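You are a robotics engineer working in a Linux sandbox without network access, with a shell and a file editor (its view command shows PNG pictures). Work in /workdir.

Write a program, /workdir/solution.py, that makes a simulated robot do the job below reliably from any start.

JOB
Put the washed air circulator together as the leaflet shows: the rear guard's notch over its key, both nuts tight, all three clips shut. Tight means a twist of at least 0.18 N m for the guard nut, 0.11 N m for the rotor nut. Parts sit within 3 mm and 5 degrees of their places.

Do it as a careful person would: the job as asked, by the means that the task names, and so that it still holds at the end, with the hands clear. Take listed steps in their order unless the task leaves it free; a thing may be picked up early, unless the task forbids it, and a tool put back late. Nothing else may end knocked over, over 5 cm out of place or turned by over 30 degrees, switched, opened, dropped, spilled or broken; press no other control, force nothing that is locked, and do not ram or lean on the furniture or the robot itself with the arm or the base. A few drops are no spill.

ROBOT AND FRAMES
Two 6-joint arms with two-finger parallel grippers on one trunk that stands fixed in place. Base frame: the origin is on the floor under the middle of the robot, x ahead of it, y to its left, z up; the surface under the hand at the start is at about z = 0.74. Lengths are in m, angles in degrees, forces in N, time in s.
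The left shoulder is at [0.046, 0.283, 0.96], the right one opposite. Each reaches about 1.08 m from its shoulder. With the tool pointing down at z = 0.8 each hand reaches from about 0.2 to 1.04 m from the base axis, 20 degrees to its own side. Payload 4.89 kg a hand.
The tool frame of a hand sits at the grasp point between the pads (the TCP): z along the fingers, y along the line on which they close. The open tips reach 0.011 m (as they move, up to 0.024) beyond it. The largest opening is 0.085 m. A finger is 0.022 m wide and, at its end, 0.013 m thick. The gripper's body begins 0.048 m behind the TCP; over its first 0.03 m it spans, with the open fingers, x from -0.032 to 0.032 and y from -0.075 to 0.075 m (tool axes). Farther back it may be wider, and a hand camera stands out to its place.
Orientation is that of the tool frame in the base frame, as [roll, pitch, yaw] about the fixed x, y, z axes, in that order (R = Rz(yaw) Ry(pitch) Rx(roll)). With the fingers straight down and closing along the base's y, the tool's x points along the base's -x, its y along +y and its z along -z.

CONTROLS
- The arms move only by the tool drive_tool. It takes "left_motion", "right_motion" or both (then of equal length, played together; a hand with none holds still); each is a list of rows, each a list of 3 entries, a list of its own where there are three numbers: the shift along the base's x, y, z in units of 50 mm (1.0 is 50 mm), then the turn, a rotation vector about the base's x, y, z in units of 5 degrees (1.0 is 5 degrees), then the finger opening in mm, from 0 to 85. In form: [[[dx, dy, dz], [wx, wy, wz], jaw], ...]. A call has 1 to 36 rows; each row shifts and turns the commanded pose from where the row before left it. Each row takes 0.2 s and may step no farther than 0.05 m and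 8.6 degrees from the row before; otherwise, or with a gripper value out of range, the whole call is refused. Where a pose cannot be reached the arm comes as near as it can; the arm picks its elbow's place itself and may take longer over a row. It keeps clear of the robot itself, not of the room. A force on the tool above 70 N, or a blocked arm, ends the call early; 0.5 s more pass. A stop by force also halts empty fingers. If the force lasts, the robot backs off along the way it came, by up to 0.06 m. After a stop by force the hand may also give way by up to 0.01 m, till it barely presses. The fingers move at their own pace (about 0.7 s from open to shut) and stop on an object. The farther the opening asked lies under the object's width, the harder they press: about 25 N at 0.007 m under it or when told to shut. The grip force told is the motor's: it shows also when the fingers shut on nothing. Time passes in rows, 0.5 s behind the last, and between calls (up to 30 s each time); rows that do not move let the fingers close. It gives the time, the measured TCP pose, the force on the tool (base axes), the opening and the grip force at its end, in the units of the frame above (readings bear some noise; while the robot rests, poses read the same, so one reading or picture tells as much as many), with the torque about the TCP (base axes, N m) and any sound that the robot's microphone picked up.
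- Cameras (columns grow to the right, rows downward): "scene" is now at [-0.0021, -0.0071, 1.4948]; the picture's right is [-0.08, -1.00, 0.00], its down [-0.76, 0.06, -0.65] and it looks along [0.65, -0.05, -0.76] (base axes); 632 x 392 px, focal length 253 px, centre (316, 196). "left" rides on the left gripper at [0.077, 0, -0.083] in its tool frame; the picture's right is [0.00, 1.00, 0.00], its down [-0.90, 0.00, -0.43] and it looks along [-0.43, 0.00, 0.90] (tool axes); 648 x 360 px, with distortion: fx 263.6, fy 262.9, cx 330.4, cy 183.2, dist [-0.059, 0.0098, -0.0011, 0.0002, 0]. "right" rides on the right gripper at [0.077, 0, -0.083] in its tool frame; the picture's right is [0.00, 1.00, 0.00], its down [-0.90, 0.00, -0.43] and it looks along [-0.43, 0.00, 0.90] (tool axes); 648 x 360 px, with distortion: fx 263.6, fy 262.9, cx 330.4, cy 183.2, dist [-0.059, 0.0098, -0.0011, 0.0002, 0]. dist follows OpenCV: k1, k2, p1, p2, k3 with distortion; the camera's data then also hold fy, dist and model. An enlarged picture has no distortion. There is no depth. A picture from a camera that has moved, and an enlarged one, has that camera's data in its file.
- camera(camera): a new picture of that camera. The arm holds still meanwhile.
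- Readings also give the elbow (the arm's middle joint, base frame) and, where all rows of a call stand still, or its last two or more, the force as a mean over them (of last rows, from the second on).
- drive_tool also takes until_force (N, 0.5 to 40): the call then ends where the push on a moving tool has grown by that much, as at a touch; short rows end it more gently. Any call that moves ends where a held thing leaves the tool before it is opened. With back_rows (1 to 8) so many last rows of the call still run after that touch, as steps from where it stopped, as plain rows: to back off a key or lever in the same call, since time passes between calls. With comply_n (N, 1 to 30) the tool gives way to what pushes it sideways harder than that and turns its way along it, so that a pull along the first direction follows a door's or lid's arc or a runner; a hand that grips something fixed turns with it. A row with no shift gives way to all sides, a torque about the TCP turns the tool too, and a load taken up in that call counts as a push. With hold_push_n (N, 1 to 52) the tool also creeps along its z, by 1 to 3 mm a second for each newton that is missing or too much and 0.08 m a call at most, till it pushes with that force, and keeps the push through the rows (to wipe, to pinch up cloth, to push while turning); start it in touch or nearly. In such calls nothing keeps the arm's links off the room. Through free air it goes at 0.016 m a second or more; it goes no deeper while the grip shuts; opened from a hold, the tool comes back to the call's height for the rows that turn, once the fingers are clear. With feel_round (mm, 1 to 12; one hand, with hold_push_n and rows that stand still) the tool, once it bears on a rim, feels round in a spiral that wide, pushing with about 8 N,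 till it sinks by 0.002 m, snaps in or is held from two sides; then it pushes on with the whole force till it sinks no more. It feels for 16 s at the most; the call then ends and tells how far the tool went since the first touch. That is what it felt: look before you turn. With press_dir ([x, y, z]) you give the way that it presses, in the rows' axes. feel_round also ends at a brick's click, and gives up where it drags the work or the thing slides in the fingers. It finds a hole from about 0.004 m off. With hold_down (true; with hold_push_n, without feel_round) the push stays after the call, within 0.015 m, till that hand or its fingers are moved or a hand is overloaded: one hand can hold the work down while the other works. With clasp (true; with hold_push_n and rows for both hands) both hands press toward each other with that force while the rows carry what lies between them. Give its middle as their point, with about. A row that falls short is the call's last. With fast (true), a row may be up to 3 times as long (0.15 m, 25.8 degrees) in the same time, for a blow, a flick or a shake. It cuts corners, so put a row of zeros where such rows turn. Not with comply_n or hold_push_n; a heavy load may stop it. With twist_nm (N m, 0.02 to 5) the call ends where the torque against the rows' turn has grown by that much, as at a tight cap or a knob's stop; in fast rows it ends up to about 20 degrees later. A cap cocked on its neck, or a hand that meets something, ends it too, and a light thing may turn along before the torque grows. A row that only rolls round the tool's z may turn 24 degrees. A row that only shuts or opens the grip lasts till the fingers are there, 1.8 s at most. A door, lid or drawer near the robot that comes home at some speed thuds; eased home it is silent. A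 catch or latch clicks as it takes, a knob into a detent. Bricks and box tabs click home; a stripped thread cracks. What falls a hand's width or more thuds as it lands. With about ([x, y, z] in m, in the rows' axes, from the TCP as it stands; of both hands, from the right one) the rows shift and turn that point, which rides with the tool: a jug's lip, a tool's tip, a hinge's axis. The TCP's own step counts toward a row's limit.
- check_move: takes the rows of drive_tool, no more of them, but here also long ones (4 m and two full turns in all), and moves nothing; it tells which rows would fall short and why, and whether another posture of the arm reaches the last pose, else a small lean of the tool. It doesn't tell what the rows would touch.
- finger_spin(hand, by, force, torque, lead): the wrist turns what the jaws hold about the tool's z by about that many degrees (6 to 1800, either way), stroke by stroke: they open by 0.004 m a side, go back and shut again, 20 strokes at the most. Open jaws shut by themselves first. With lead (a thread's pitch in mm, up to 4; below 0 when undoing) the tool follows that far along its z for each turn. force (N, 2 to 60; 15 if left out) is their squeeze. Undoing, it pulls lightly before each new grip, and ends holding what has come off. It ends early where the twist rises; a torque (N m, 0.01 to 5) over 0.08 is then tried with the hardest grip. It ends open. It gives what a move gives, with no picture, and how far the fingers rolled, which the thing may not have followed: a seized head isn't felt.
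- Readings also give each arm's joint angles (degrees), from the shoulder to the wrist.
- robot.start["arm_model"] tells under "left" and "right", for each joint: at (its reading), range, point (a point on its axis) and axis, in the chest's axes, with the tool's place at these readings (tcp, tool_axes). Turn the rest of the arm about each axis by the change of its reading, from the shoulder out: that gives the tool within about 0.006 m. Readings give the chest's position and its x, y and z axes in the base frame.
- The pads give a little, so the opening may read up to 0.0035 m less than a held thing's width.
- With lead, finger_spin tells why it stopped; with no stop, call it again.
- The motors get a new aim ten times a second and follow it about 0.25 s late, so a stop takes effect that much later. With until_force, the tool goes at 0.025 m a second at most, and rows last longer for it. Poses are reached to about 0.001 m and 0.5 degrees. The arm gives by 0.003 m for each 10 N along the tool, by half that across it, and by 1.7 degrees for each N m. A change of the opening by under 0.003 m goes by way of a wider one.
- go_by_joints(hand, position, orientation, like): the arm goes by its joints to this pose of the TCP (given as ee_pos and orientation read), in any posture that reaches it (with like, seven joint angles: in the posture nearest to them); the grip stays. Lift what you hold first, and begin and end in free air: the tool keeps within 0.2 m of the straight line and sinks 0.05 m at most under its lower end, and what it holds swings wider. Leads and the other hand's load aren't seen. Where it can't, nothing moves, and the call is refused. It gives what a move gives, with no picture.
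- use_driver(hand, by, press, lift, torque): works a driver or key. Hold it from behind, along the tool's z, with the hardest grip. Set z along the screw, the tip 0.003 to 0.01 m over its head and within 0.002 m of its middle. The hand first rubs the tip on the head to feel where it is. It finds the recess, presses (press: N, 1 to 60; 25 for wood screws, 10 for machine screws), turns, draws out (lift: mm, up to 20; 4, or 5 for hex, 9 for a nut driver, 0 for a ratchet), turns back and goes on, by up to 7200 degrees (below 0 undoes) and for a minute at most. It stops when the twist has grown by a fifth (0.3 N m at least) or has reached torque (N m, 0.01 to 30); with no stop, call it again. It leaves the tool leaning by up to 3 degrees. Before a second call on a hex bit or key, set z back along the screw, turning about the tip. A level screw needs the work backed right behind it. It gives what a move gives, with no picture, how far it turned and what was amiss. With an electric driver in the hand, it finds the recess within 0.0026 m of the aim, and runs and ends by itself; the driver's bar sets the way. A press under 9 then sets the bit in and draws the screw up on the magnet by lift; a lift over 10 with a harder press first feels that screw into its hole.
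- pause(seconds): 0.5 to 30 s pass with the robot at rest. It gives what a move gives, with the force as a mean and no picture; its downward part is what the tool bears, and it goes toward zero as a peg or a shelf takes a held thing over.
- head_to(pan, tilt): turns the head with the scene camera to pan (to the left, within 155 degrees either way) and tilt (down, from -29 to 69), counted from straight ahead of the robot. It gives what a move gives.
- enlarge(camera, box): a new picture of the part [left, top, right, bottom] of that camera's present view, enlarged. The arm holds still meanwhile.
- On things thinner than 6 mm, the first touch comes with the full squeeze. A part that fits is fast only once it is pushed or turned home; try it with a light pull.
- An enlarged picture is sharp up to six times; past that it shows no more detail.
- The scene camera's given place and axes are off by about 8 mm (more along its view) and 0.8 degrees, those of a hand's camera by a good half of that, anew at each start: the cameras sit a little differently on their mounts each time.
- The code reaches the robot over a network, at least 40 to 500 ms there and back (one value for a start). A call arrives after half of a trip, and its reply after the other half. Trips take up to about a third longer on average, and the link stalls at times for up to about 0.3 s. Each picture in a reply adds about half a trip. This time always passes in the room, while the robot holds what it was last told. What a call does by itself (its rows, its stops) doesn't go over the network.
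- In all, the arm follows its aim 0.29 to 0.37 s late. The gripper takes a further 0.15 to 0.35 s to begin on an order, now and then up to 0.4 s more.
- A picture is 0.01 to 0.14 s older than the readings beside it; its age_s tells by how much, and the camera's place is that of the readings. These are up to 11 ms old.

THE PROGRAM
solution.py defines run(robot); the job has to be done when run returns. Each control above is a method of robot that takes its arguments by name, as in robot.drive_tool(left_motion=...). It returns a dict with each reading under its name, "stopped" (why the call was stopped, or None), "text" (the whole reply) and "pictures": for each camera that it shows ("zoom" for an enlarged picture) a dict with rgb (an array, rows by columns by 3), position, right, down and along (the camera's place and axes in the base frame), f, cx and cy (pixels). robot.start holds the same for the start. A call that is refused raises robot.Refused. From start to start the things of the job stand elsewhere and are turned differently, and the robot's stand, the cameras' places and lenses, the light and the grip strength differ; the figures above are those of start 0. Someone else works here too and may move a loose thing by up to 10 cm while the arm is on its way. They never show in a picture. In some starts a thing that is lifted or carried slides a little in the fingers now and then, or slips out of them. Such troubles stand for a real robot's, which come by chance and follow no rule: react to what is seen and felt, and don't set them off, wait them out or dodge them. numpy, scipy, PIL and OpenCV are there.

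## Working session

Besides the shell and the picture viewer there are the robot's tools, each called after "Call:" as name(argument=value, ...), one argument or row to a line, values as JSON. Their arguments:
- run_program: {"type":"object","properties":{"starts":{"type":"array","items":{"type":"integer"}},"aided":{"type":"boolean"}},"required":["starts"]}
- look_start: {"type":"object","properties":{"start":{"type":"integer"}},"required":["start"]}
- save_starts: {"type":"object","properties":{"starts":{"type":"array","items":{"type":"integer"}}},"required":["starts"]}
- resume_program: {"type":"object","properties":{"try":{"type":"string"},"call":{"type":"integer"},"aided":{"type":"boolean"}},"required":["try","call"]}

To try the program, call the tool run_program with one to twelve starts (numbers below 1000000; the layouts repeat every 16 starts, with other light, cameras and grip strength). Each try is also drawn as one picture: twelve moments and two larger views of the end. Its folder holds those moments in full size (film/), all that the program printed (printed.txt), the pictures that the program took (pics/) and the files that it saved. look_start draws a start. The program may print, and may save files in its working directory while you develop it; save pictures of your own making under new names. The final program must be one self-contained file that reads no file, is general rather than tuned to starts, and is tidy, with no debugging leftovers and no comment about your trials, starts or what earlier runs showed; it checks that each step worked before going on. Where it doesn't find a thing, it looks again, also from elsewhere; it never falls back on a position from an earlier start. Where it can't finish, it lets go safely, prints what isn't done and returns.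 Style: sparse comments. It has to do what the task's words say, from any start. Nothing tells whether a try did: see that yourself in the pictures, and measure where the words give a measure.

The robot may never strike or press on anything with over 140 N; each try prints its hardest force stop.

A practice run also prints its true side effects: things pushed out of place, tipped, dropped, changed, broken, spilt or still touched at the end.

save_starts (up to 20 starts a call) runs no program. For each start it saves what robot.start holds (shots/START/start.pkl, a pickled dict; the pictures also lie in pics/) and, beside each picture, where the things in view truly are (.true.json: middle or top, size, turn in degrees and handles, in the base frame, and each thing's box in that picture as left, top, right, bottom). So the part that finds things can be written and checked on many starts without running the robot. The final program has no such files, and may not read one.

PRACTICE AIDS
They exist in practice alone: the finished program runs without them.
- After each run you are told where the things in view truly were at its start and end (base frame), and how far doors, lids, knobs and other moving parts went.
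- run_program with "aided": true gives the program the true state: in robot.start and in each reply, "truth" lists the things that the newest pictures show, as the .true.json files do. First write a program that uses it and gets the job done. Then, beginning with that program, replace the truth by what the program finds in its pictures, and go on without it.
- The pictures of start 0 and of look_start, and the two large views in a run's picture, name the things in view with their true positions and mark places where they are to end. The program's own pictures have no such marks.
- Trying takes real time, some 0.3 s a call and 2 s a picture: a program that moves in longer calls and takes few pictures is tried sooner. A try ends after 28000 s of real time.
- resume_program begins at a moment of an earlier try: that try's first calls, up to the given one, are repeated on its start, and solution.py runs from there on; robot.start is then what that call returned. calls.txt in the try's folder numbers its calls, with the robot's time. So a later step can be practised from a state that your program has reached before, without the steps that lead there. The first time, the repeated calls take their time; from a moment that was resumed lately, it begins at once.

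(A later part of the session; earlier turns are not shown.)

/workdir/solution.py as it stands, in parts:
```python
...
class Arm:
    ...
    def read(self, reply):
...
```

```bash
cd /workdir; python3 build.py; cmp solution.py dev/solution_v8.py && echo same; rm -rf src_v8; cp -r src src_v8; python3 - <<'E'
import ast,re,collections
s=open('solution.py').read();t=ast.parse(s)
words=collections.Counter(re.findall(r'\w+',s))
names=set()
for n in ast.walk(t):
    if isinstance(n,(ast.FunctionDef,ast.ClassDef)):names.add(n.name)
    elif isinstance(n,ast.Name) and isinstance(n.ctx,ast.Store):names.add(n.id)
    elif isinstance(n,ast.Attribute) and isinstance(n.ctx,ast.Store):names.add(n.attr)
    elif isinstance(n,(ast.Import,ast.ImportFrom)):names|={a.asname or a.name for a in n.names}
print([n for n in names if words[n]<2])
for f in ast.walk(t):
    if isinstance(f,ast.FunctionDef):
        st={n.id for n in ast.walk(f) if isinstance(n,ast.Name) and isinstance(n.ctx,ast.Store)}|{a.arg for a in f.args.args}
        ld={n.id for n in ast.walk(f) if isinstance(n,ast.Name) and isinstance(n.ctx,ast.Load)}
        u=st-ld-{'_','self'}
        if u:print(f.name,u)
E
grep -n "truth\|open(\|pickle\|_log\|spy" solution.py; head -20 solution.py; wc -l solution.py
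```

```text
same
[]
"""Assembles the air circulator: rear guard, guard nut, rotor, rotor nut, front guard, clips."""
import contextlib
import itertools

import cv2
import numpy as np
from scipy import ndimage
from scipy.spatial import ConvexHull
from scipy.spatial.transform import Rotation

TABLE = 0.74
UP = np.array([0.0, 0.0, 1.0])
TOOL_DOWN = np.diag([-1.0, 1.0, -1.0])


class Trouble(Exception):
    """A step did not work."""


# ---------------------------------------------------------------- geometry
2023 solution.py
```

Call:
run_program(
  starts=[5000,5017,5034,5051,5068,5085,5102,5119,5136,5153,5170,5187],
)

```text
start 5000: the program ran to its end; ended at 953 s after 307 calls; force stops 0; side effects: none; picture: runs/073_start5000/film.png
truly, at the start (base frame, m): circulator motor middle [0.792, 0.212, 0.824], turned -65.0 degrees; rear wire guard middle [0.787, 0.462, 0.761], turned -5.0 degrees; rotor middle [0.952, -0.194, 0.754], turned -95.0 degrees; front wire guard middle [0.721, -0.219, 0.769], turned 178.0 degrees; guard nut middle [0.812, 0.039, 0.748], turned -34.0 degrees; rotor nut middle [0.928, 0.21, 0.751], turned 70.0 degrees; lower guard clip middle [0.776, 0.345, 0.777], turned to -0.0 degrees (shut 90.0, open 0.0); left guard clip middle [0.699, 0.515, 0.777], turned to -0.0 degrees (shut 90.0, open 0.0)
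truly, at the end (base frame, m): circulator motor middle [0.787, 0.206, 0.824], turned -71.0 degrees; rear wire guard middle [0.796, 0.208, 0.866], turned -71.0 degrees; rotor middle [0.791, 0.205, 0.882], turned -64.0 degrees; front wire guard middle [0.786, 0.206, 0.91], turned -158.0 degrees; guard nut middle [0.787, 0.206, 0.856], turned -131.0 degrees; rotor nut middle [0.787, 0.206, 0.907], turned -152.0 degrees
truly, parts that move: lower guard clip turns from 90 (shut) to 0 (open) degrees: -0 at the start, -0 to 90 on the way, 90 at the end; left guard clip turns from 90 (shut) to 0 (open) degrees: -0 at the start, -0 to 90 on the way, 90 at the end; right guard clip turns from 90 (shut) to 0 (open) degrees: -0 at the start, -0 to 90 on the way, 90 at the end
The guard nut is tightened to 0.38 N m.
The rotor nut is tightened to 0.26 N m.
The air circulator is assembled.

start 5017: the program ran to its end; ended at 1016 s after 323 calls; force stops 0; side effects: none; picture: runs/073_start5017/film.png
truly, at the start (base frame, m): circulator motor middle [0.761, 0.176, 0.824], turned 119.0 degrees; rear wire guard middle [0.764, 0.517, 0.761], turned -106.0 degrees; rotor middle [0.957, -0.137, 0.754], turned -164.0 degrees; front wire guard middle [0.739, -0.077, 0.769], turned -101.0 degrees; guard nut middle [0.929, 0.198, 0.748], turned -57.0 degrees; rotor nut middle [0.868, 0.337, 0.751], turned 116.0 degrees; right guard clip middle [0.78, 0.415, 0.777], turned to -0.0 degrees (shut 90.0, open 0.0); lower guard clip middle [0.652, 0.55, 0.777], turned to -0.0 degrees (shut 90.0, open 0.0); left guard clip middle [0.833, 0.594, 0.777], turned to -0.0 degrees (shut 90.0, open 0.0)
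truly, at the end (base frame, m): circulator motor middle [0.761, 0.176, 0.824], turned 115.0 degrees; rear wire guard middle [0.751, 0.172, 0.866], turned 115.0 degrees; rotor middle [0.762, 0.171, 0.882], turned -130.0 degrees; front wire guard middle [0.76, 0.176, 0.91], turned -86.0 degrees; guard nut middle [0.761, 0.176, 0.856], turned 155.0 degrees; rotor nut middle [0.761, 0.176, 0.907], turned 95.0 degrees; right guard clip middle [0.682, 0.231, 0.892], turned to 90.0 degrees (shut 90.0, open 0.0)
truly, parts that move: right guard clip turns from 90 (shut) to 0 (open) degrees: -0 at the start, -0 to 90 on the way, 90 at the end; lower guard clip turns from 90 (shut) to 0 (open) degrees: -0 at the start, -0 to 90 on the way, 90 at the end; left guard clip turns from 90 (shut) to 0 (open) degrees: -0 at the start, -0 to 90 on the way, 90 at the end
The guard nut is tightened to 0.45 N m.
Looking again, because the right arm was stopped: stopped in row 8 (right hand): the held thing left the tool; the commanded pose is now the measured one.
Looking again, because there is no clear way for the right arm.
The rotor nut is tightened to 0.35 N m.
The air circulator is assembled.

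start 5034: the program ran to its end; ended at 912 s after 298 calls; force stops 0; side effects: none; picture: runs/073_start5034/film.png
truly, at the start (base frame, m): circulator motor middle [0.771, -0.07, 0.824], turned 155.0 degrees; rear wire guard middle [0.486, -0.211, 0.761], turned 179.0 degrees; rotor middle [0.967, -0.023, 0.754], turned 3.0 degrees; front wire guard middle [1.061, -0.227, 0.769], turned 11.0 degrees; guard nut middle [0.679, -0.329, 0.748], turned 81.0 degrees; rotor nut middle [0.614, 0.019, 0.751], turned -23.0 degrees; left guard clip middle [0.578, -0.256, 0.777], turned to -0.0 degrees (shut 90.0, open 0.0); leaflet middle [0.788, 0.164, 0.873], turned 1.0 degrees; lower guard clip middle [0.487, -0.093, 0.777], turned to -0.0 degrees (shut 90.0, open 0.0); right guard clip middle [0.392, -0.254, 0.777], turned to -0.0 degrees (shut 90.0, open 0.0)
truly, at the end (base frame, m): circulator motor middle [0.771, -0.069, 0.824], turned 153.0 degrees; rear wire guard middle [0.766, -0.077, 0.866], turned 153.0 degrees; rotor middle [0.775, -0.067, 0.882], turned -26.0 degrees; front wire guard middle [0.771, -0.069, 0.91], turned 26.0 degrees; guard nut middle [0.771, -0.069, 0.856], turned 31.0 degrees; rotor nut middle [0.771, -0.069, 0.907], turned 51.0 degrees
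truly, parts that move: left guard clip turns from 90 (shut) to 0 (open) degrees: -0 at the start, -0 to 90 on the way, 90 at the end; lower guard clip turns from 90 (shut) to 0 (open) degrees: -0 at the start, -0 to 90 on the way, 90 at the end; right guard clip turns from 90 (shut) to 0 (open) degrees: -0 at the start, -0 to 90 on the way, 90 at the end
The guard nut is tightened to 0.39 N m.
The rotor nut is tightened to 0.31 N m.
The air circulator is assembled.

start 5051: the program ran to its end; ended at 913 s after 308 calls; force stops 0; side effects: none; picture: runs/073_start5051/film.png
truly, at the start (base frame, m): circulator motor middle [0.729, 0.132, 0.824], turned 0.0 degrees; rear wire guard middle [0.779, 0.416, 0.761], turned -121.0 degrees; rotor middle [0.98, -0.2, 0.754], turned 94.0 degrees; front wire guard middle [0.731, -0.136, 0.769], turned 19.0 degrees; guard nut middle [0.904, 0.089, 0.748], turned 16.0 degrees; rotor nut middle [0.998, 0.1, 0.751], turned 105.0 degrees; lower guard clip middle [0.678, 0.476, 0.777], turned to -0.0 degrees (shut 90.0, open 0.0); right guard clip middle [0.769, 0.313, 0.777], turned to -0.0 degrees (shut 90.0, open 0.0)
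truly, at the end (base frame, m): circulator motor middle [0.729, 0.132, 0.824], turned -1.0 degrees; rear wire guard middle [0.728, 0.141, 0.866], turned 0.0 degrees; rotor middle [0.724, 0.132, 0.882], turned 120.0 degrees; front wire guard middle [0.729, 0.132, 0.91], turned 39.0 degrees; guard nut middle [0.729, 0.132, 0.856], turned -144.0 degrees; rotor nut middle [0.729, 0.132, 0.907], turned 110.0 degrees; left guard clip middle [0.646, 0.179, 0.892], turned to 90.0 degrees (shut 90.0, open 0.0)
truly, parts that move: lower guard clip turns from 90 (shut) to 0 (open) degrees: -0 at the start, -0 to 90 on the way, 90 at the end; right guard clip turns from 90 (shut) to 0 (open) degrees: -0 at the start, -0 to 90 on the way, 90 at the end; left guard clip turns from 90 (shut) to 0 (open) degrees: -0 at the start, -0 to 90 on the way, 90 at the end
The guard nut is tightened to 0.38 N m.
Looking again, because the fingers did not close on the rotor.
The rotor nut is tightened to 0.18 N m.
The air circulator is assembled.

start 5068: the program ran to its end; ended at 879 s after 254 calls; force stops 0; side effects: none; picture: runs/073_start5068/film.png
truly, at the start (base frame, m): circulator motor middle [0.712, 0.175, 0.824], turned 172.0 degrees; rear wire guard middle [0.791, 0.532, 0.761], turned -164.0 degrees; rotor middle [0.95, -0.091, 0.754], turned -147.0 degrees; front wire guard middle [0.734, -0.035, 0.769], turned -86.0 degrees; guard nut middle [0.858, 0.265, 0.748], turned 80.0 degrees; rotor nut middle [0.774, 0.296, 0.751], turned -144.0 degrees; right guard clip middle [0.713, 0.463, 0.777], turned to -0.0 degrees (shut 90.0, open 0.0)
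truly, at the end (base frame, m): circulator motor middle [0.712, 0.175, 0.824], turned 169.0 degrees; rear wire guard middle [0.71, 0.166, 0.866], turned 170.0 degrees; rotor middle [0.714, 0.171, 0.882], turned -125.0 degrees; front wire guard middle [0.713, 0.176, 0.91], turned -67.0 degrees; guard nut middle [0.712, 0.175, 0.856], turned 174.0 degrees; rotor nut middle [0.712, 0.175, 0.907], turned -14.0 degrees; right guard clip middle [0.622, 0.144, 0.892], turned to 90.0 degrees (shut 90.0, open 0.0); lower guard clip middle [0.729, 0.269, 0.892], turned to 90.0 degrees (shut 90.0, open 0.0)
truly, parts that move: right guard clip turns from 90 (shut) to 0 (open) degrees: -0 at the start, -0 to 90 on the way, 90 at the end; left guard clip turns from 90 (shut) to 0 (open) degrees: -0 at the start, -0 to 90 on the way, 90 at the end; lower guard clip turns from 90 (shut) to 0 (open) degrees: -0 at the start, -0 to 90 on the way, 90 at the end
The guard nut is tightened to 0.37 N m.
The rotor nut is tightened to 0.26 N m.
The air circulator is assembled.

start 5085: the program ran to its end; ended at 943 s after 325 calls; force stops 0; side effects: none; picture: runs/073_start5085/film.png
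truly, at the start (base frame, m): circulator motor middle [0.699, -0.208, 0.824], turned -157.0 degrees; rear wire guard middle [0.433, -0.172, 0.761], turned 10.0 degrees; rotor middle [0.968, -0.016, 0.754], turned -102.0 degrees; front wire guard middle [1.05, -0.246, 0.769], turned -25.0 degrees; guard nut middle [0.559, 0.014, 0.748], turned 97.0 degrees; rotor nut middle [0.676, -0.047, 0.751], turned 167.0 degrees; leaflet middle [0.824, 0.202, 0.873], turned -3.0 degrees; lower guard clip middle [0.454, -0.287, 0.777], turned to -0.0 degrees (shut 90.0, open 0.0); right guard clip middle [0.517, -0.112, 0.777], turned to -0.0 degrees (shut 90.0, open 0.0); left guard clip middle [0.334, -0.144, 0.777], turned to -0.0 degrees (shut 90.0, open 0.0)
truly, at the end (base frame, m): circulator motor middle [0.698, -0.207, 0.824], turned -156.0 degrees; rear wire guard middle [0.702, -0.215, 0.866], turned -156.0 degrees; rotor middle [0.7, -0.212, 0.882], turned -129.0 degrees; front wire guard middle [0.699, -0.207, 0.91], turned -28.0 degrees; guard nut middle [0.698, -0.207, 0.856], turned 64.0 degrees; rotor nut middle [0.698, -0.207, 0.907], turned -121.0 degrees; right guard clip middle [0.643, -0.284, 0.892], turned to 90.0 degrees (shut 90.0, open 0.0)
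truly, parts that move: lower guard clip turns from 90 (shut) to 0 (open) degrees: -0 at the start, -0 to 90 on the way, 90 at the end; right guard clip turns from 90 (shut) to 0 (open) degrees: -0 at the start, -0 to 90 on the way, 90 at the end; left guard clip turns from 90 (shut) to 0 (open) degrees: -0 at the start, -0 to 90 on the way, 90 at the end
The guard nut is tightened to 0.36 N m.
The rotor nut is tightened to 0.19 N m.
The air circulator is assembled.

start 5102: the program ran to its end; ended at 1145 s after 346 calls; force stops 0; side effects: none; picture: runs/073_start5102/film.png
truly, at the start (base frame, m): circulator motor middle [0.81, -0.214, 0.824], turned 162.0 degrees; rear wire guard middle [0.515, -0.176, 0.761], turned -78.0 degrees; rotor middle [0.991, 0.002, 0.754], turned 82.0 degrees; front wire guard middle [1.075, -0.209, 0.769], turned 106.0 degrees; guard nut middle [0.701, -0.06, 0.748], turned 38.0 degrees; rotor nut middle [0.594, -0.022, 0.751], turned 151.0 degrees; leaflet middle [0.786, 0.216, 0.873], turned 1.0 degrees; right guard clip middle [0.579, -0.258, 0.777], turned to -0.0 degrees (shut 90.0, open 0.0); left guard clip middle [0.539, -0.076, 0.777], turned to -0.0 degrees (shut 90.0, open 0.0)
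truly, at the end (base frame, m): circulator motor middle [0.811, -0.213, 0.824], turned 154.0 degrees; rear wire guard middle [0.807, -0.221, 0.866], turned 154.0 degrees; rotor middle [0.806, -0.211, 0.882], turned 112.0 degrees; front wire guard middle [0.811, -0.212, 0.91], turned 94.0 degrees; guard nut middle [0.811, -0.213, 0.856], turned 14.0 degrees; rotor nut middle [0.811, -0.213, 0.907], turned 133.0 degrees
truly, parts that move: right guard clip turns from 90 (shut) to 0 (open) degrees: -0 at the start, -0 to 90 on the way, 90 at the end; left guard clip turns from 90 (shut) to 0 (open) degrees: -0 at the start, -0 to 90 on the way, 90 at the end; lower guard clip turns from 90 (shut) to 0 (open) degrees: -0 at the start, -0 to 90 on the way, 90 at the end
Looking again, because the right arm was stopped: stopped in row 14 (right hand): the held thing left the tool; the commanded pose is now the measured one.
The guard nut is tightened to 0.38 N m.
Looking again, because the rotor did not lift.
The rotor nut is tightened to 0.37 N m.
The air circulator is assembled.

start 5119: the program ran to its end; ended at 971 s after 329 calls; force stops 0; side effects: none; picture: runs/073_start5119/film.png
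truly, at the start (base frame, m): circulator motor middle [0.807, 0.105, 0.824], turned 135.0 degrees; rear wire guard middle [0.777, 0.407, 0.761], turned 46.0 degrees; rotor middle [0.928, -0.152, 0.754], turned -174.0 degrees; front wire guard middle [0.725, -0.176, 0.769], turned 78.0 degrees; guard nut middle [0.96, 0.067, 0.748], turned 140.0 degrees; rotor nut middle [0.984, 0.147, 0.751], turned -40.0 degrees; left guard clip middle [0.68, 0.37, 0.777], turned to -0.0 degrees (shut 90.0, open 0.0)
truly, at the end (base frame, m): circulator motor middle [0.806, 0.105, 0.824], turned 132.0 degrees; rear wire guard middle [0.799, 0.098, 0.866], turned 131.0 degrees; rotor middle [0.805, 0.099, 0.882], turned -150.0 degrees; front wire guard middle [0.806, 0.104, 0.91], turned 102.0 degrees; guard nut middle [0.806, 0.105, 0.856], turned 139.0 degrees; rotor nut middle [0.806, 0.105, 0.907], turned 5.0 degrees
truly, parts that move: left guard clip turns from 90 (shut) to 0 (open) degrees: -0 at the start, -0 to 90 on the way, 90 at the end; lower guard clip turns from 90 (shut) to 0 (open) degrees: -0 at the start, -0 to 90 on the way, 90 at the end; right guard clip turns from 90 (shut) to 0 (open) degrees: -0 at the start, -0 to 90 on the way, 90 at the end
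Looking again, because the fingers did not close on the guard nut.
The guard nut is tightened to 0.38 N m.
The rotor nut is tightened to 0.34 N m.
The air circulator is assembled.

start 5136: the program ran to its end; ended at 926 s after 295 calls; force stops 0; side effects: none; picture: runs/073_start5136/film.png
truly, at the start (base frame, m): circulator motor middle [0.736, -0.174, 0.824], turned -160.0 degrees; rear wire guard middle [0.466, -0.124, 0.761], turned -14.0 degrees; rotor middle [0.948, 0.027, 0.754], turned 51.0 degrees; front wire guard middle [1.011, -0.184, 0.769], turned 89.0 degrees; guard nut middle [0.807, 0.096, 0.748], turned -70.0 degrees; rotor nut middle [0.786, 0.001, 0.751], turned 145.0 degrees; lower guard clip middle [0.437, -0.237, 0.777], turned to -0.0 degrees (shut 90.0, open 0.0); right guard clip middle [0.567, -0.104, 0.777], turned to -0.0 degrees (shut 90.0, open 0.0); left guard clip middle [0.386, -0.058, 0.777], turned to -0.0 degrees (shut 90.0, open 0.0); leaflet middle [0.795, 0.26, 0.873], turned 0.0 degrees
truly, at the end (base frame, m): circulator motor middle [0.735, -0.174, 0.824], turned -160.0 degrees; rear wire guard middle [0.738, -0.184, 0.866], turned -161.0 degrees; rotor middle [0.735, -0.17, 0.882], turned 36.0 degrees; front wire guard middle [0.735, -0.176, 0.91], turned 70.0 degrees; guard nut middle [0.735, -0.174, 0.856], turned -108.0 degrees; rotor nut middle [0.735, -0.174, 0.907], turned -134.0 degrees; right guard clip middle [0.673, -0.247, 0.892], turned to 90.0 degrees (shut 90.0, open 0.0)
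truly, parts that move: lower guard clip turns from 90 (shut) to 0 (open) degrees: -0 at the start, -0 to 90 on the way, 90 at the end; right guard clip turns from 90 (shut) to 0 (open) degrees: -0 at the start, -0 to 90 on the way, 90 at the end; left guard clip turns from 90 (shut) to 0 (open) degrees: -0 at the start, -0 to 90 on the way, 90 at the end
The guard nut is tightened to 0.45 N m.
The rotor nut is tightened to 0.27 N m.
The air circulator is assembled.

start 5153: the program ran to its end; ended at 941 s after 332 calls; force stops 0; side effects: none; picture: runs/073_start5153/film.png
truly, at the start (base frame, m): circulator motor middle [0.746, 0.141, 0.824], turned 127.0 degrees; rear wire guard middle [0.898, 0.36, 0.761], turned -93.0 degrees; rotor middle [0.929, -0.164, 0.754], turned -90.0 degrees; front wire guard middle [0.73, -0.098, 0.769], turned -17.0 degrees; guard nut middle [0.914, 0.08, 0.748], turned 2.0 degrees; rotor nut middle [0.926, -0.061, 0.751], turned -78.0 degrees; lower guard clip middle [0.781, 0.366, 0.777], turned to -0.0 degrees (shut 90.0, open 0.0); left guard clip middle [0.947, 0.452, 0.777], turned to -0.0 degrees (shut 90.0, open 0.0); right guard clip middle [0.938, 0.266, 0.777], turned to -0.0 degrees (shut 90.0, open 0.0)
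truly, at the end (base frame, m): circulator motor middle [0.748, 0.142, 0.824], turned 126.0 degrees; rear wire guard middle [0.74, 0.137, 0.866], turned 126.0 degrees; rotor middle [0.753, 0.141, 0.882], turned -66.0 degrees; front wire guard middle [0.747, 0.143, 0.91], turned 2.0 degrees; guard nut middle [0.748, 0.142, 0.856], turned 137.0 degrees; rotor nut middle [0.748, 0.142, 0.907], turned -126.0 degrees; right guard clip middle [0.661, 0.182, 0.892], turned to 89.6 degrees (shut 90.0, open 0.0)
truly, parts that move: lower guard clip turns from 90 (shut) to 0 (open) degrees: -0 at the start, -0 to 90 on the way, 90 at the end; left guard clip turns from 90 (shut) to 0 (open) degrees: -0 at the start, -0 to 90 on the way, 90 at the end; right guard clip turns from 90 (shut) to 0 (open) degrees: -0 at the start, -0 to 90 on the way, 89.6 at the end
Looking again, because the fingers did not close on the guard nut.
The guard nut is tightened to 0.45 N m.
The rotor nut is tightened to 0.20 N m.
The air circulator is assembled.

start 5170: the program ran to its end; ended at 896 s after 290 calls; force stops 0; side effects: none; picture: runs/073_start5170/film.png
truly, at the start (base frame, m): circulator motor middle [0.781, 0.055, 0.824], turned -20.0 degrees; rear wire guard middle [0.767, 0.403, 0.761], turned -7.0 degrees; rotor middle [0.974, -0.214, 0.754], turned -163.0 degrees; front wire guard middle [0.757, -0.236, 0.769], turned 92.0 degrees; guard nut middle [0.957, 0.166, 0.748], turned 4.0 degrees; rotor nut middle [0.905, -0.085, 0.751], turned 135.0 degrees; lower guard clip middle [0.753, 0.287, 0.777], turned to -0.0 degrees (shut 90.0, open 0.0); left guard clip middle [0.679, 0.458, 0.777], turned to -0.0 degrees (shut 90.0, open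 0.0)
truly, at the end (base frame, m): circulator motor middle [0.78, 0.055, 0.824], turned -21.0 degrees; rear wire guard middle [0.783, 0.063, 0.866], turned -21.0 degrees; rotor middle [0.781, 0.05, 0.882], turned -142.0 degrees; front wire guard middle [0.781, 0.054, 0.91], turned 112.0 degrees; guard nut middle [0.78, 0.055, 0.856], turned 7.0 degrees; rotor nut middle [0.78, 0.055, 0.907], turned 155.0 degrees
truly, parts that move: lower guard clip turns from 90 (shut) to 0 (open) degrees: -0 at the start, -0 to 90 on the way, 90 at the end; left guard clip turns from 90 (shut) to 0 (open) degrees: -0 at the start, -0 to 90 on the way, 90 at the end; right guard clip turns from 90 (shut) to 0 (open) degrees: -0 at the start, -0 to 90 on the way, 90 at the end
The guard nut is tightened to 0.41 N m.
The rotor nut is tightened to 0.22 N m.
The air circulator is assembled.

start 5187: the program ran to its end; ended at 966 s after 309 calls; force stops 0; side effects: none; picture: runs/073_start5187/film.png
truly, at the start (base frame, m): circulator motor middle [0.687, 0.079, 0.824], turned 90.0 degrees; rear wire guard middle [0.757, 0.38, 0.761], turned 93.0 degrees; rotor middle [0.981, -0.214, 0.754], turned 169.0 degrees; front wire guard middle [0.711, -0.22, 0.769], turned -151.0 degrees; guard nut middle [0.998, 0.23, 0.748], turned -65.0 degrees; rotor nut middle [0.878, 0.025, 0.751], turned 46.0 degrees; left guard clip middle [0.718, 0.285, 0.777], turned to -0.0 degrees (shut 90.0, open 0.0)
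truly, at the end (base frame, m): circulator motor middle [0.687, 0.079, 0.824], turned 85.0 degrees; rear wire guard middle [0.678, 0.08, 0.866], turned 84.0 degrees; rotor middle [0.685, 0.074, 0.882], turned -167.0 degrees; front wire guard middle [0.688, 0.08, 0.91], turned -131.0 degrees; guard nut middle [0.687, 0.079, 0.856], turned -98.0 degrees; rotor nut middle [0.687, 0.079, 0.907], turned -33.0 degrees; right guard clip middle [0.648, 0.166, 0.892], turned to 89.7 degrees (shut 90.0, open 0.0)
truly, parts that move: left guard clip turns from 90 (shut) to 0 (open) degrees: -0 at the start, -0 to 90 on the way, 90 at the end; lower guard clip turns from 90 (shut) to 0 (open) degrees: -0 at the start, -0 to 90 on the way, 90 at the end; right guard clip turns from 90 (shut) to 0 (open) degrees: -0 at the start, -0 to 90 on the way, 89.7 at the end
The guard nut is tightened to 0.42 N m.
The rotor nut is tightened to 0.24 N m.
The air circulator is assembled.
```

View /workdir/runs/073_start5102/film.png

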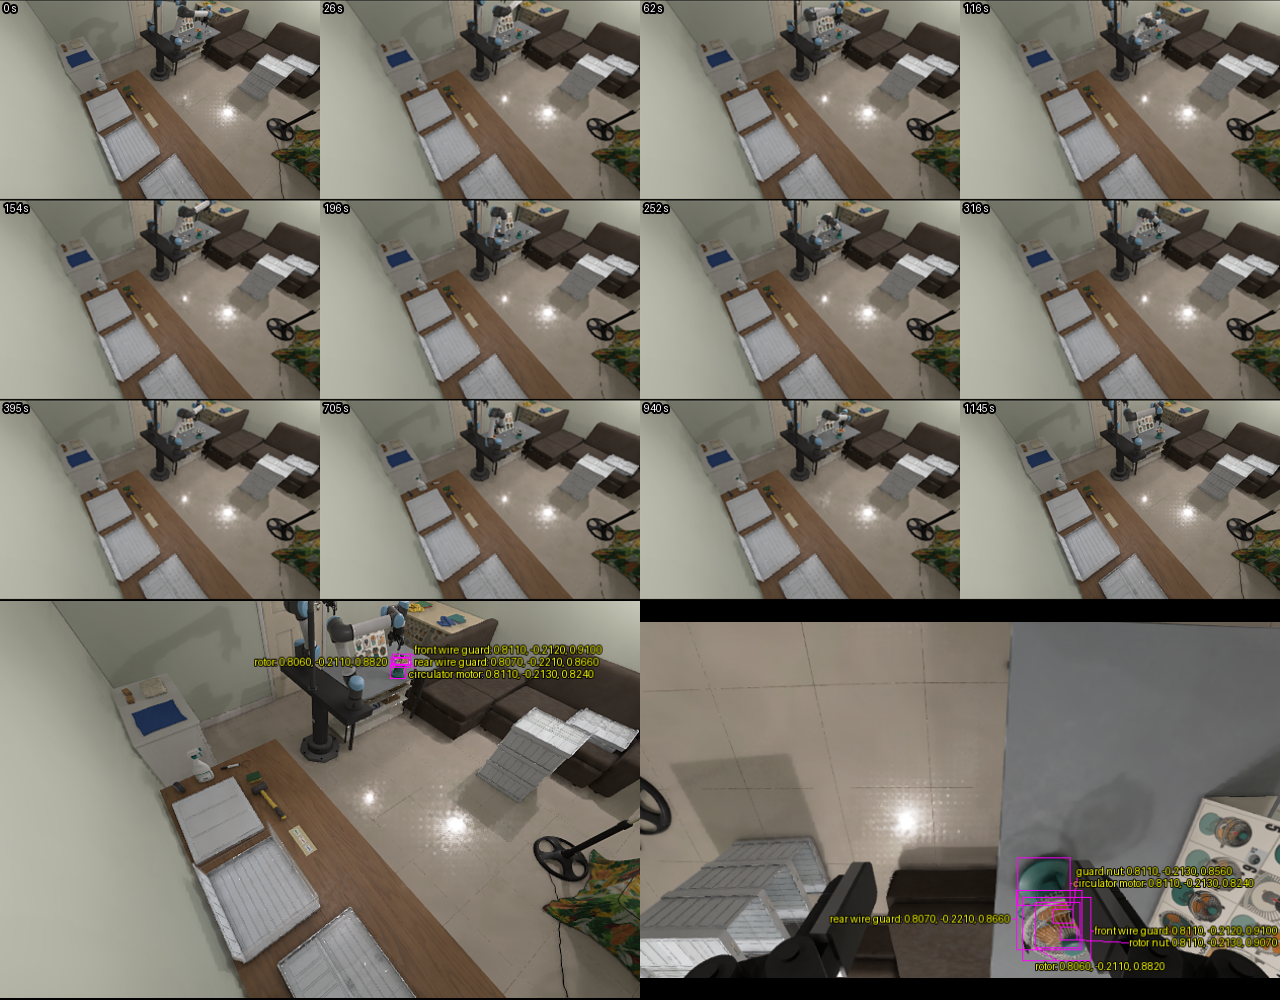

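Call:
run_program(
  starts=[5204,5221,5238,5255],
)

```text
start 5204: the program ran to its end; ended at 1002 s after 315 calls; force stops 0; side effects: none; picture: runs/074_start5204/film.png
truly, at the start (base frame, m): circulator motor middle [0.77, 0.205, 0.824], turned -90.0 degrees; rear wire guard middle [0.787, 0.487, 0.761], turned -158.0 degrees; rotor middle [0.943, -0.097, 0.754], turned 113.0 degrees; front wire guard middle [0.712, -0.111, 0.769], turned 2.0 degrees; guard nut middle [0.65, 0.216, 0.748], turned 31.0 degrees; rotor nut middle [0.878, 0.244, 0.751], turned 89.0 degrees; right guard clip middle [0.716, 0.412, 0.777], turned to -0.0 degrees (shut 90.0, open 0.0); left guard clip middle [0.89, 0.481, 0.777], turned to -0.0 degrees (shut 90.0, open 0.0)
truly, at the end (base frame, m): circulator motor middle [0.768, 0.205, 0.824], turned -94.0 degrees; rear wire guard middle [0.778, 0.205, 0.866], turned -94.0 degrees; rotor middle [0.763, 0.205, 0.882], turned 129.0 degrees; front wire guard middle [0.769, 0.206, 0.91], turned 26.0 degrees; guard nut middle [0.768, 0.205, 0.856], turned 45.0 degrees; rotor nut middle [0.768, 0.205, 0.907], turned 178.0 degrees; lower guard clip middle [0.674, 0.213, 0.892], turned to 90.0 degrees (shut 90.0, open 0.0)
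truly, parts that move: right guard clip turns from 90 (shut) to 0 (open) degrees: -0 at the start, -0 to 90 on the way, 90 at the end; left guard clip turns from 90 (shut) to 0 (open) degrees: -0 at the start, -0 to 90 on the way, 90 at the end; lower guard clip turns from 90 (shut) to 0 (open) degrees: -0 at the start, -0 to 90 on the way, 90 at the end
The guard nut is tightened to 0.39 N m.
The rotor nut is tightened to 0.27 N m.
The air circulator is assembled.

start 5221: the program ran to its end; ended at 871 s after 281 calls; force stops 0; side effects: none; picture: runs/074_start5221/film.png
truly, at the start (base frame, m): circulator motor middle [0.804, -0.256, 0.824], turned -99.0 degrees; rear wire guard middle [0.52, -0.171, 0.761], turned -4.0 degrees; rotor middle [0.945, -0.054, 0.754], turned 79.0 degrees; front wire guard middle [1.008, -0.251, 0.769], turned -91.0 degrees; guard nut middle [0.676, -0.174, 0.748], turned -77.0 degrees; rotor nut middle [0.744, -0.045, 0.751], turned 4.0 degrees; lower guard clip middle [0.512, -0.288, 0.777], turned to -0.0 degrees (shut 90.0, open 0.0); right guard clip middle [0.616, -0.134, 0.777], turned to -0.0 degrees (shut 90.0, open 0.0); left guard clip middle [0.43, -0.121, 0.777], turned to -0.0 degrees (shut 90.0, open 0.0)
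truly, at the end (base frame, m): circulator motor middle [0.803, -0.255, 0.824], turned -101.0 degrees; rear wire guard middle [0.812, -0.257, 0.866], turned -101.0 degrees; rotor middle [0.799, -0.252, 0.882], turned 87.0 degrees; front wire guard middle [0.801, -0.255, 0.91], turned 112.0 degrees; guard nut middle [0.803, -0.255, 0.856], turned -54.0 degrees; rotor nut middle [0.803, -0.255, 0.907], turned 8.0 degrees; lower guard clip middle [0.709, -0.238, 0.892], turned to 90.0 degrees (shut 90.0, open 0.0)
truly, parts that move: lower guard clip turns from 90 (shut) to 0 (open) degrees: -0 at the start, -0 to 90 on the way, 90 at the end; right guard clip turns from 90 (shut) to 0 (open) degrees: -0 at the start, -0 to 90 on the way, 90 at the end; left guard clip turns from 90 (shut) to 0 (open) degrees: -0 at the start, -0 to 90 on the way, 90 at the end
The guard nut is tightened to 0.38 N m.
Looking again, because the fingers did not close on the rotor nut.
The rotor nut is tightened to 0.22 N m.
The air circulator is assembled.

start 5238: the program ran to its end; ended at 1131 s after 336 calls; force stops 0; side effects: none; picture: runs/074_start5238/film.png
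truly, at the start (base frame, m): circulator motor middle [0.798, -0.046, 0.824], turned -18.0 degrees; rear wire guard middle [0.55, -0.11, 0.761], turned 99.0 degrees; rotor middle [1.079, 0.137, 0.754], turned -105.0 degrees; front wire guard middle [1.028, -0.118, 0.769], turned -174.0 degrees; guard nut middle [0.665, 0.109, 0.748], turned -53.0 degrees; rotor nut middle [0.814, 0.129, 0.751], turned -154.0 degrees; left guard clip middle [0.52, -0.208, 0.777], turned to -0.0 degrees (shut 90.0, open 0.0); leaflet middle [0.759, 0.288, 0.873], turned -1.0 degrees; lower guard clip middle [0.666, -0.092, 0.777], turned to -0.0 degrees (shut 90.0, open 0.0); right guard clip middle [0.492, -0.024, 0.777], turned to -0.0 degrees (shut 90.0, open 0.0)
truly, at the end (base frame, m): circulator motor middle [0.797, -0.047, 0.824], turned -22.0 degrees; rear wire guard middle [0.801, -0.038, 0.866], turned -23.0 degrees; rotor middle [0.802, -0.048, 0.882], turned -76.0 degrees; front wire guard middle [0.797, -0.047, 0.91], turned -180.0 degrees; guard nut middle [0.797, -0.047, 0.856], turned -35.0 degrees; rotor nut middle [0.797, -0.047, 0.907], turned -126.0 degrees
truly, parts that move: left guard clip turns from 90 (shut) to 0 (open) degrees: -0 at the start, -0 to 90 on the way, 90 at the end; lower guard clip turns from 90 (shut) to 0 (open) degrees: -0 at the start, -0 to 90 on the way, 90 at the end; right guard clip turns from 90 (shut) to 0 (open) degrees: -0 at the start, -0 to 90 on the way, 90 at the end
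The guard nut is tightened to 0.47 N m.
The rotor nut is tightened to 0.26 N m.
The air circulator is assembled.

start 5255: the program ran to its end; ended at 896 s after 292 calls; force stops 0; side effects: none; picture: runs/074_start5255/film.png
truly, at the start (base frame, m): circulator motor middle [0.763, 0.126, 0.824], turned 26.0 degrees; rear wire guard middle [0.811, 0.419, 0.761], turned -135.0 degrees; rotor middle [0.945, -0.172, 0.754], turned 10.0 degrees; front wire guard middle [0.724, -0.188, 0.769], turned -29.0 degrees; guard nut middle [0.927, 0.154, 0.748], turned -119.0 degrees; rotor nut middle [0.979, 0.08, 0.751], turned -121.0 degrees; right guard clip middle [0.777, 0.321, 0.777], turned to -0.0 degrees (shut 90.0, open 0.0)
truly, at the end (base frame, m): circulator motor middle [0.762, 0.125, 0.824], turned 24.0 degrees; rear wire guard middle [0.758, 0.133, 0.866], turned 23.0 degrees; rotor middle [0.763, 0.13, 0.882], turned 33.0 degrees; front wire guard middle [0.762, 0.125, 0.91], turned -2.0 degrees; guard nut middle [0.762, 0.125, 0.856], turned 0.0 degrees; rotor nut middle [0.762, 0.125, 0.907], turned -93.0 degrees
truly, parts that move: right guard clip turns from 90 (shut) to 0 (open) degrees: -0 at the start, -0 to 90 on the way, 90 at the end; left guard clip turns from 90 (shut) to 0 (open) degrees: -0 at the start, -0 to 90 on the way, 90 at the end; lower guard clip turns from 90 (shut) to 0 (open) degrees: -0 at the start, -0 to 90 on the way, 90 at the end
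The guard nut is tightened to 0.46 N m.
The rotor nut is tightened to 0.22 N m.
The air circulator is assembled.
```

```bash
cd /workdir; cmp solution.py dev/solution_v8.py && echo "final = tested build"; grep -c "truth\|pickle\|open(" solution.py; grep -h "tightened" runs/07[34]_*/printed.txt | awk '{print $2,$7}' | sort | awk '{if(!($1 in a))a[$1]=$2;b[$1]=$2}END{for(k in a)print k,a[k],b[k]}'; grep -H "Looking" runs/07[34]_*/printed.txt | cut -c1-150; grep -il thud runs/07[34]_*/calls.txt
```

```text
final = tested build
0
rotor 0.18 0.37
guard 0.36 0.47
runs/073_start5017/printed.txt:Looking again, because the right arm was stopped: stopped in row 8 (right hand): the held thing left the tool; the comm
runs/073_start5017/printed.txt:Looking again, because there is no clear way for the right arm.
runs/073_start5051/printed.txt:Looking again, because the fingers did not close on the rotor.
runs/073_start5102/printed.txt:Looking again, because the right arm was stopped: stopped in row 14 (right hand): the held thing left the tool; the com
runs/073_start5102/printed.txt:Looking again, because the rotor did not lift.
runs/073_start5119/printed.txt:Looking again, because the fingers did not close on the guard nut.
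runs/073_start5153/printed.txt:Looking again, because the fingers did not close on the guard nut.
runs/074_start5221/printed.txt:Looking again, because the fingers did not close on the rotor nut.
```

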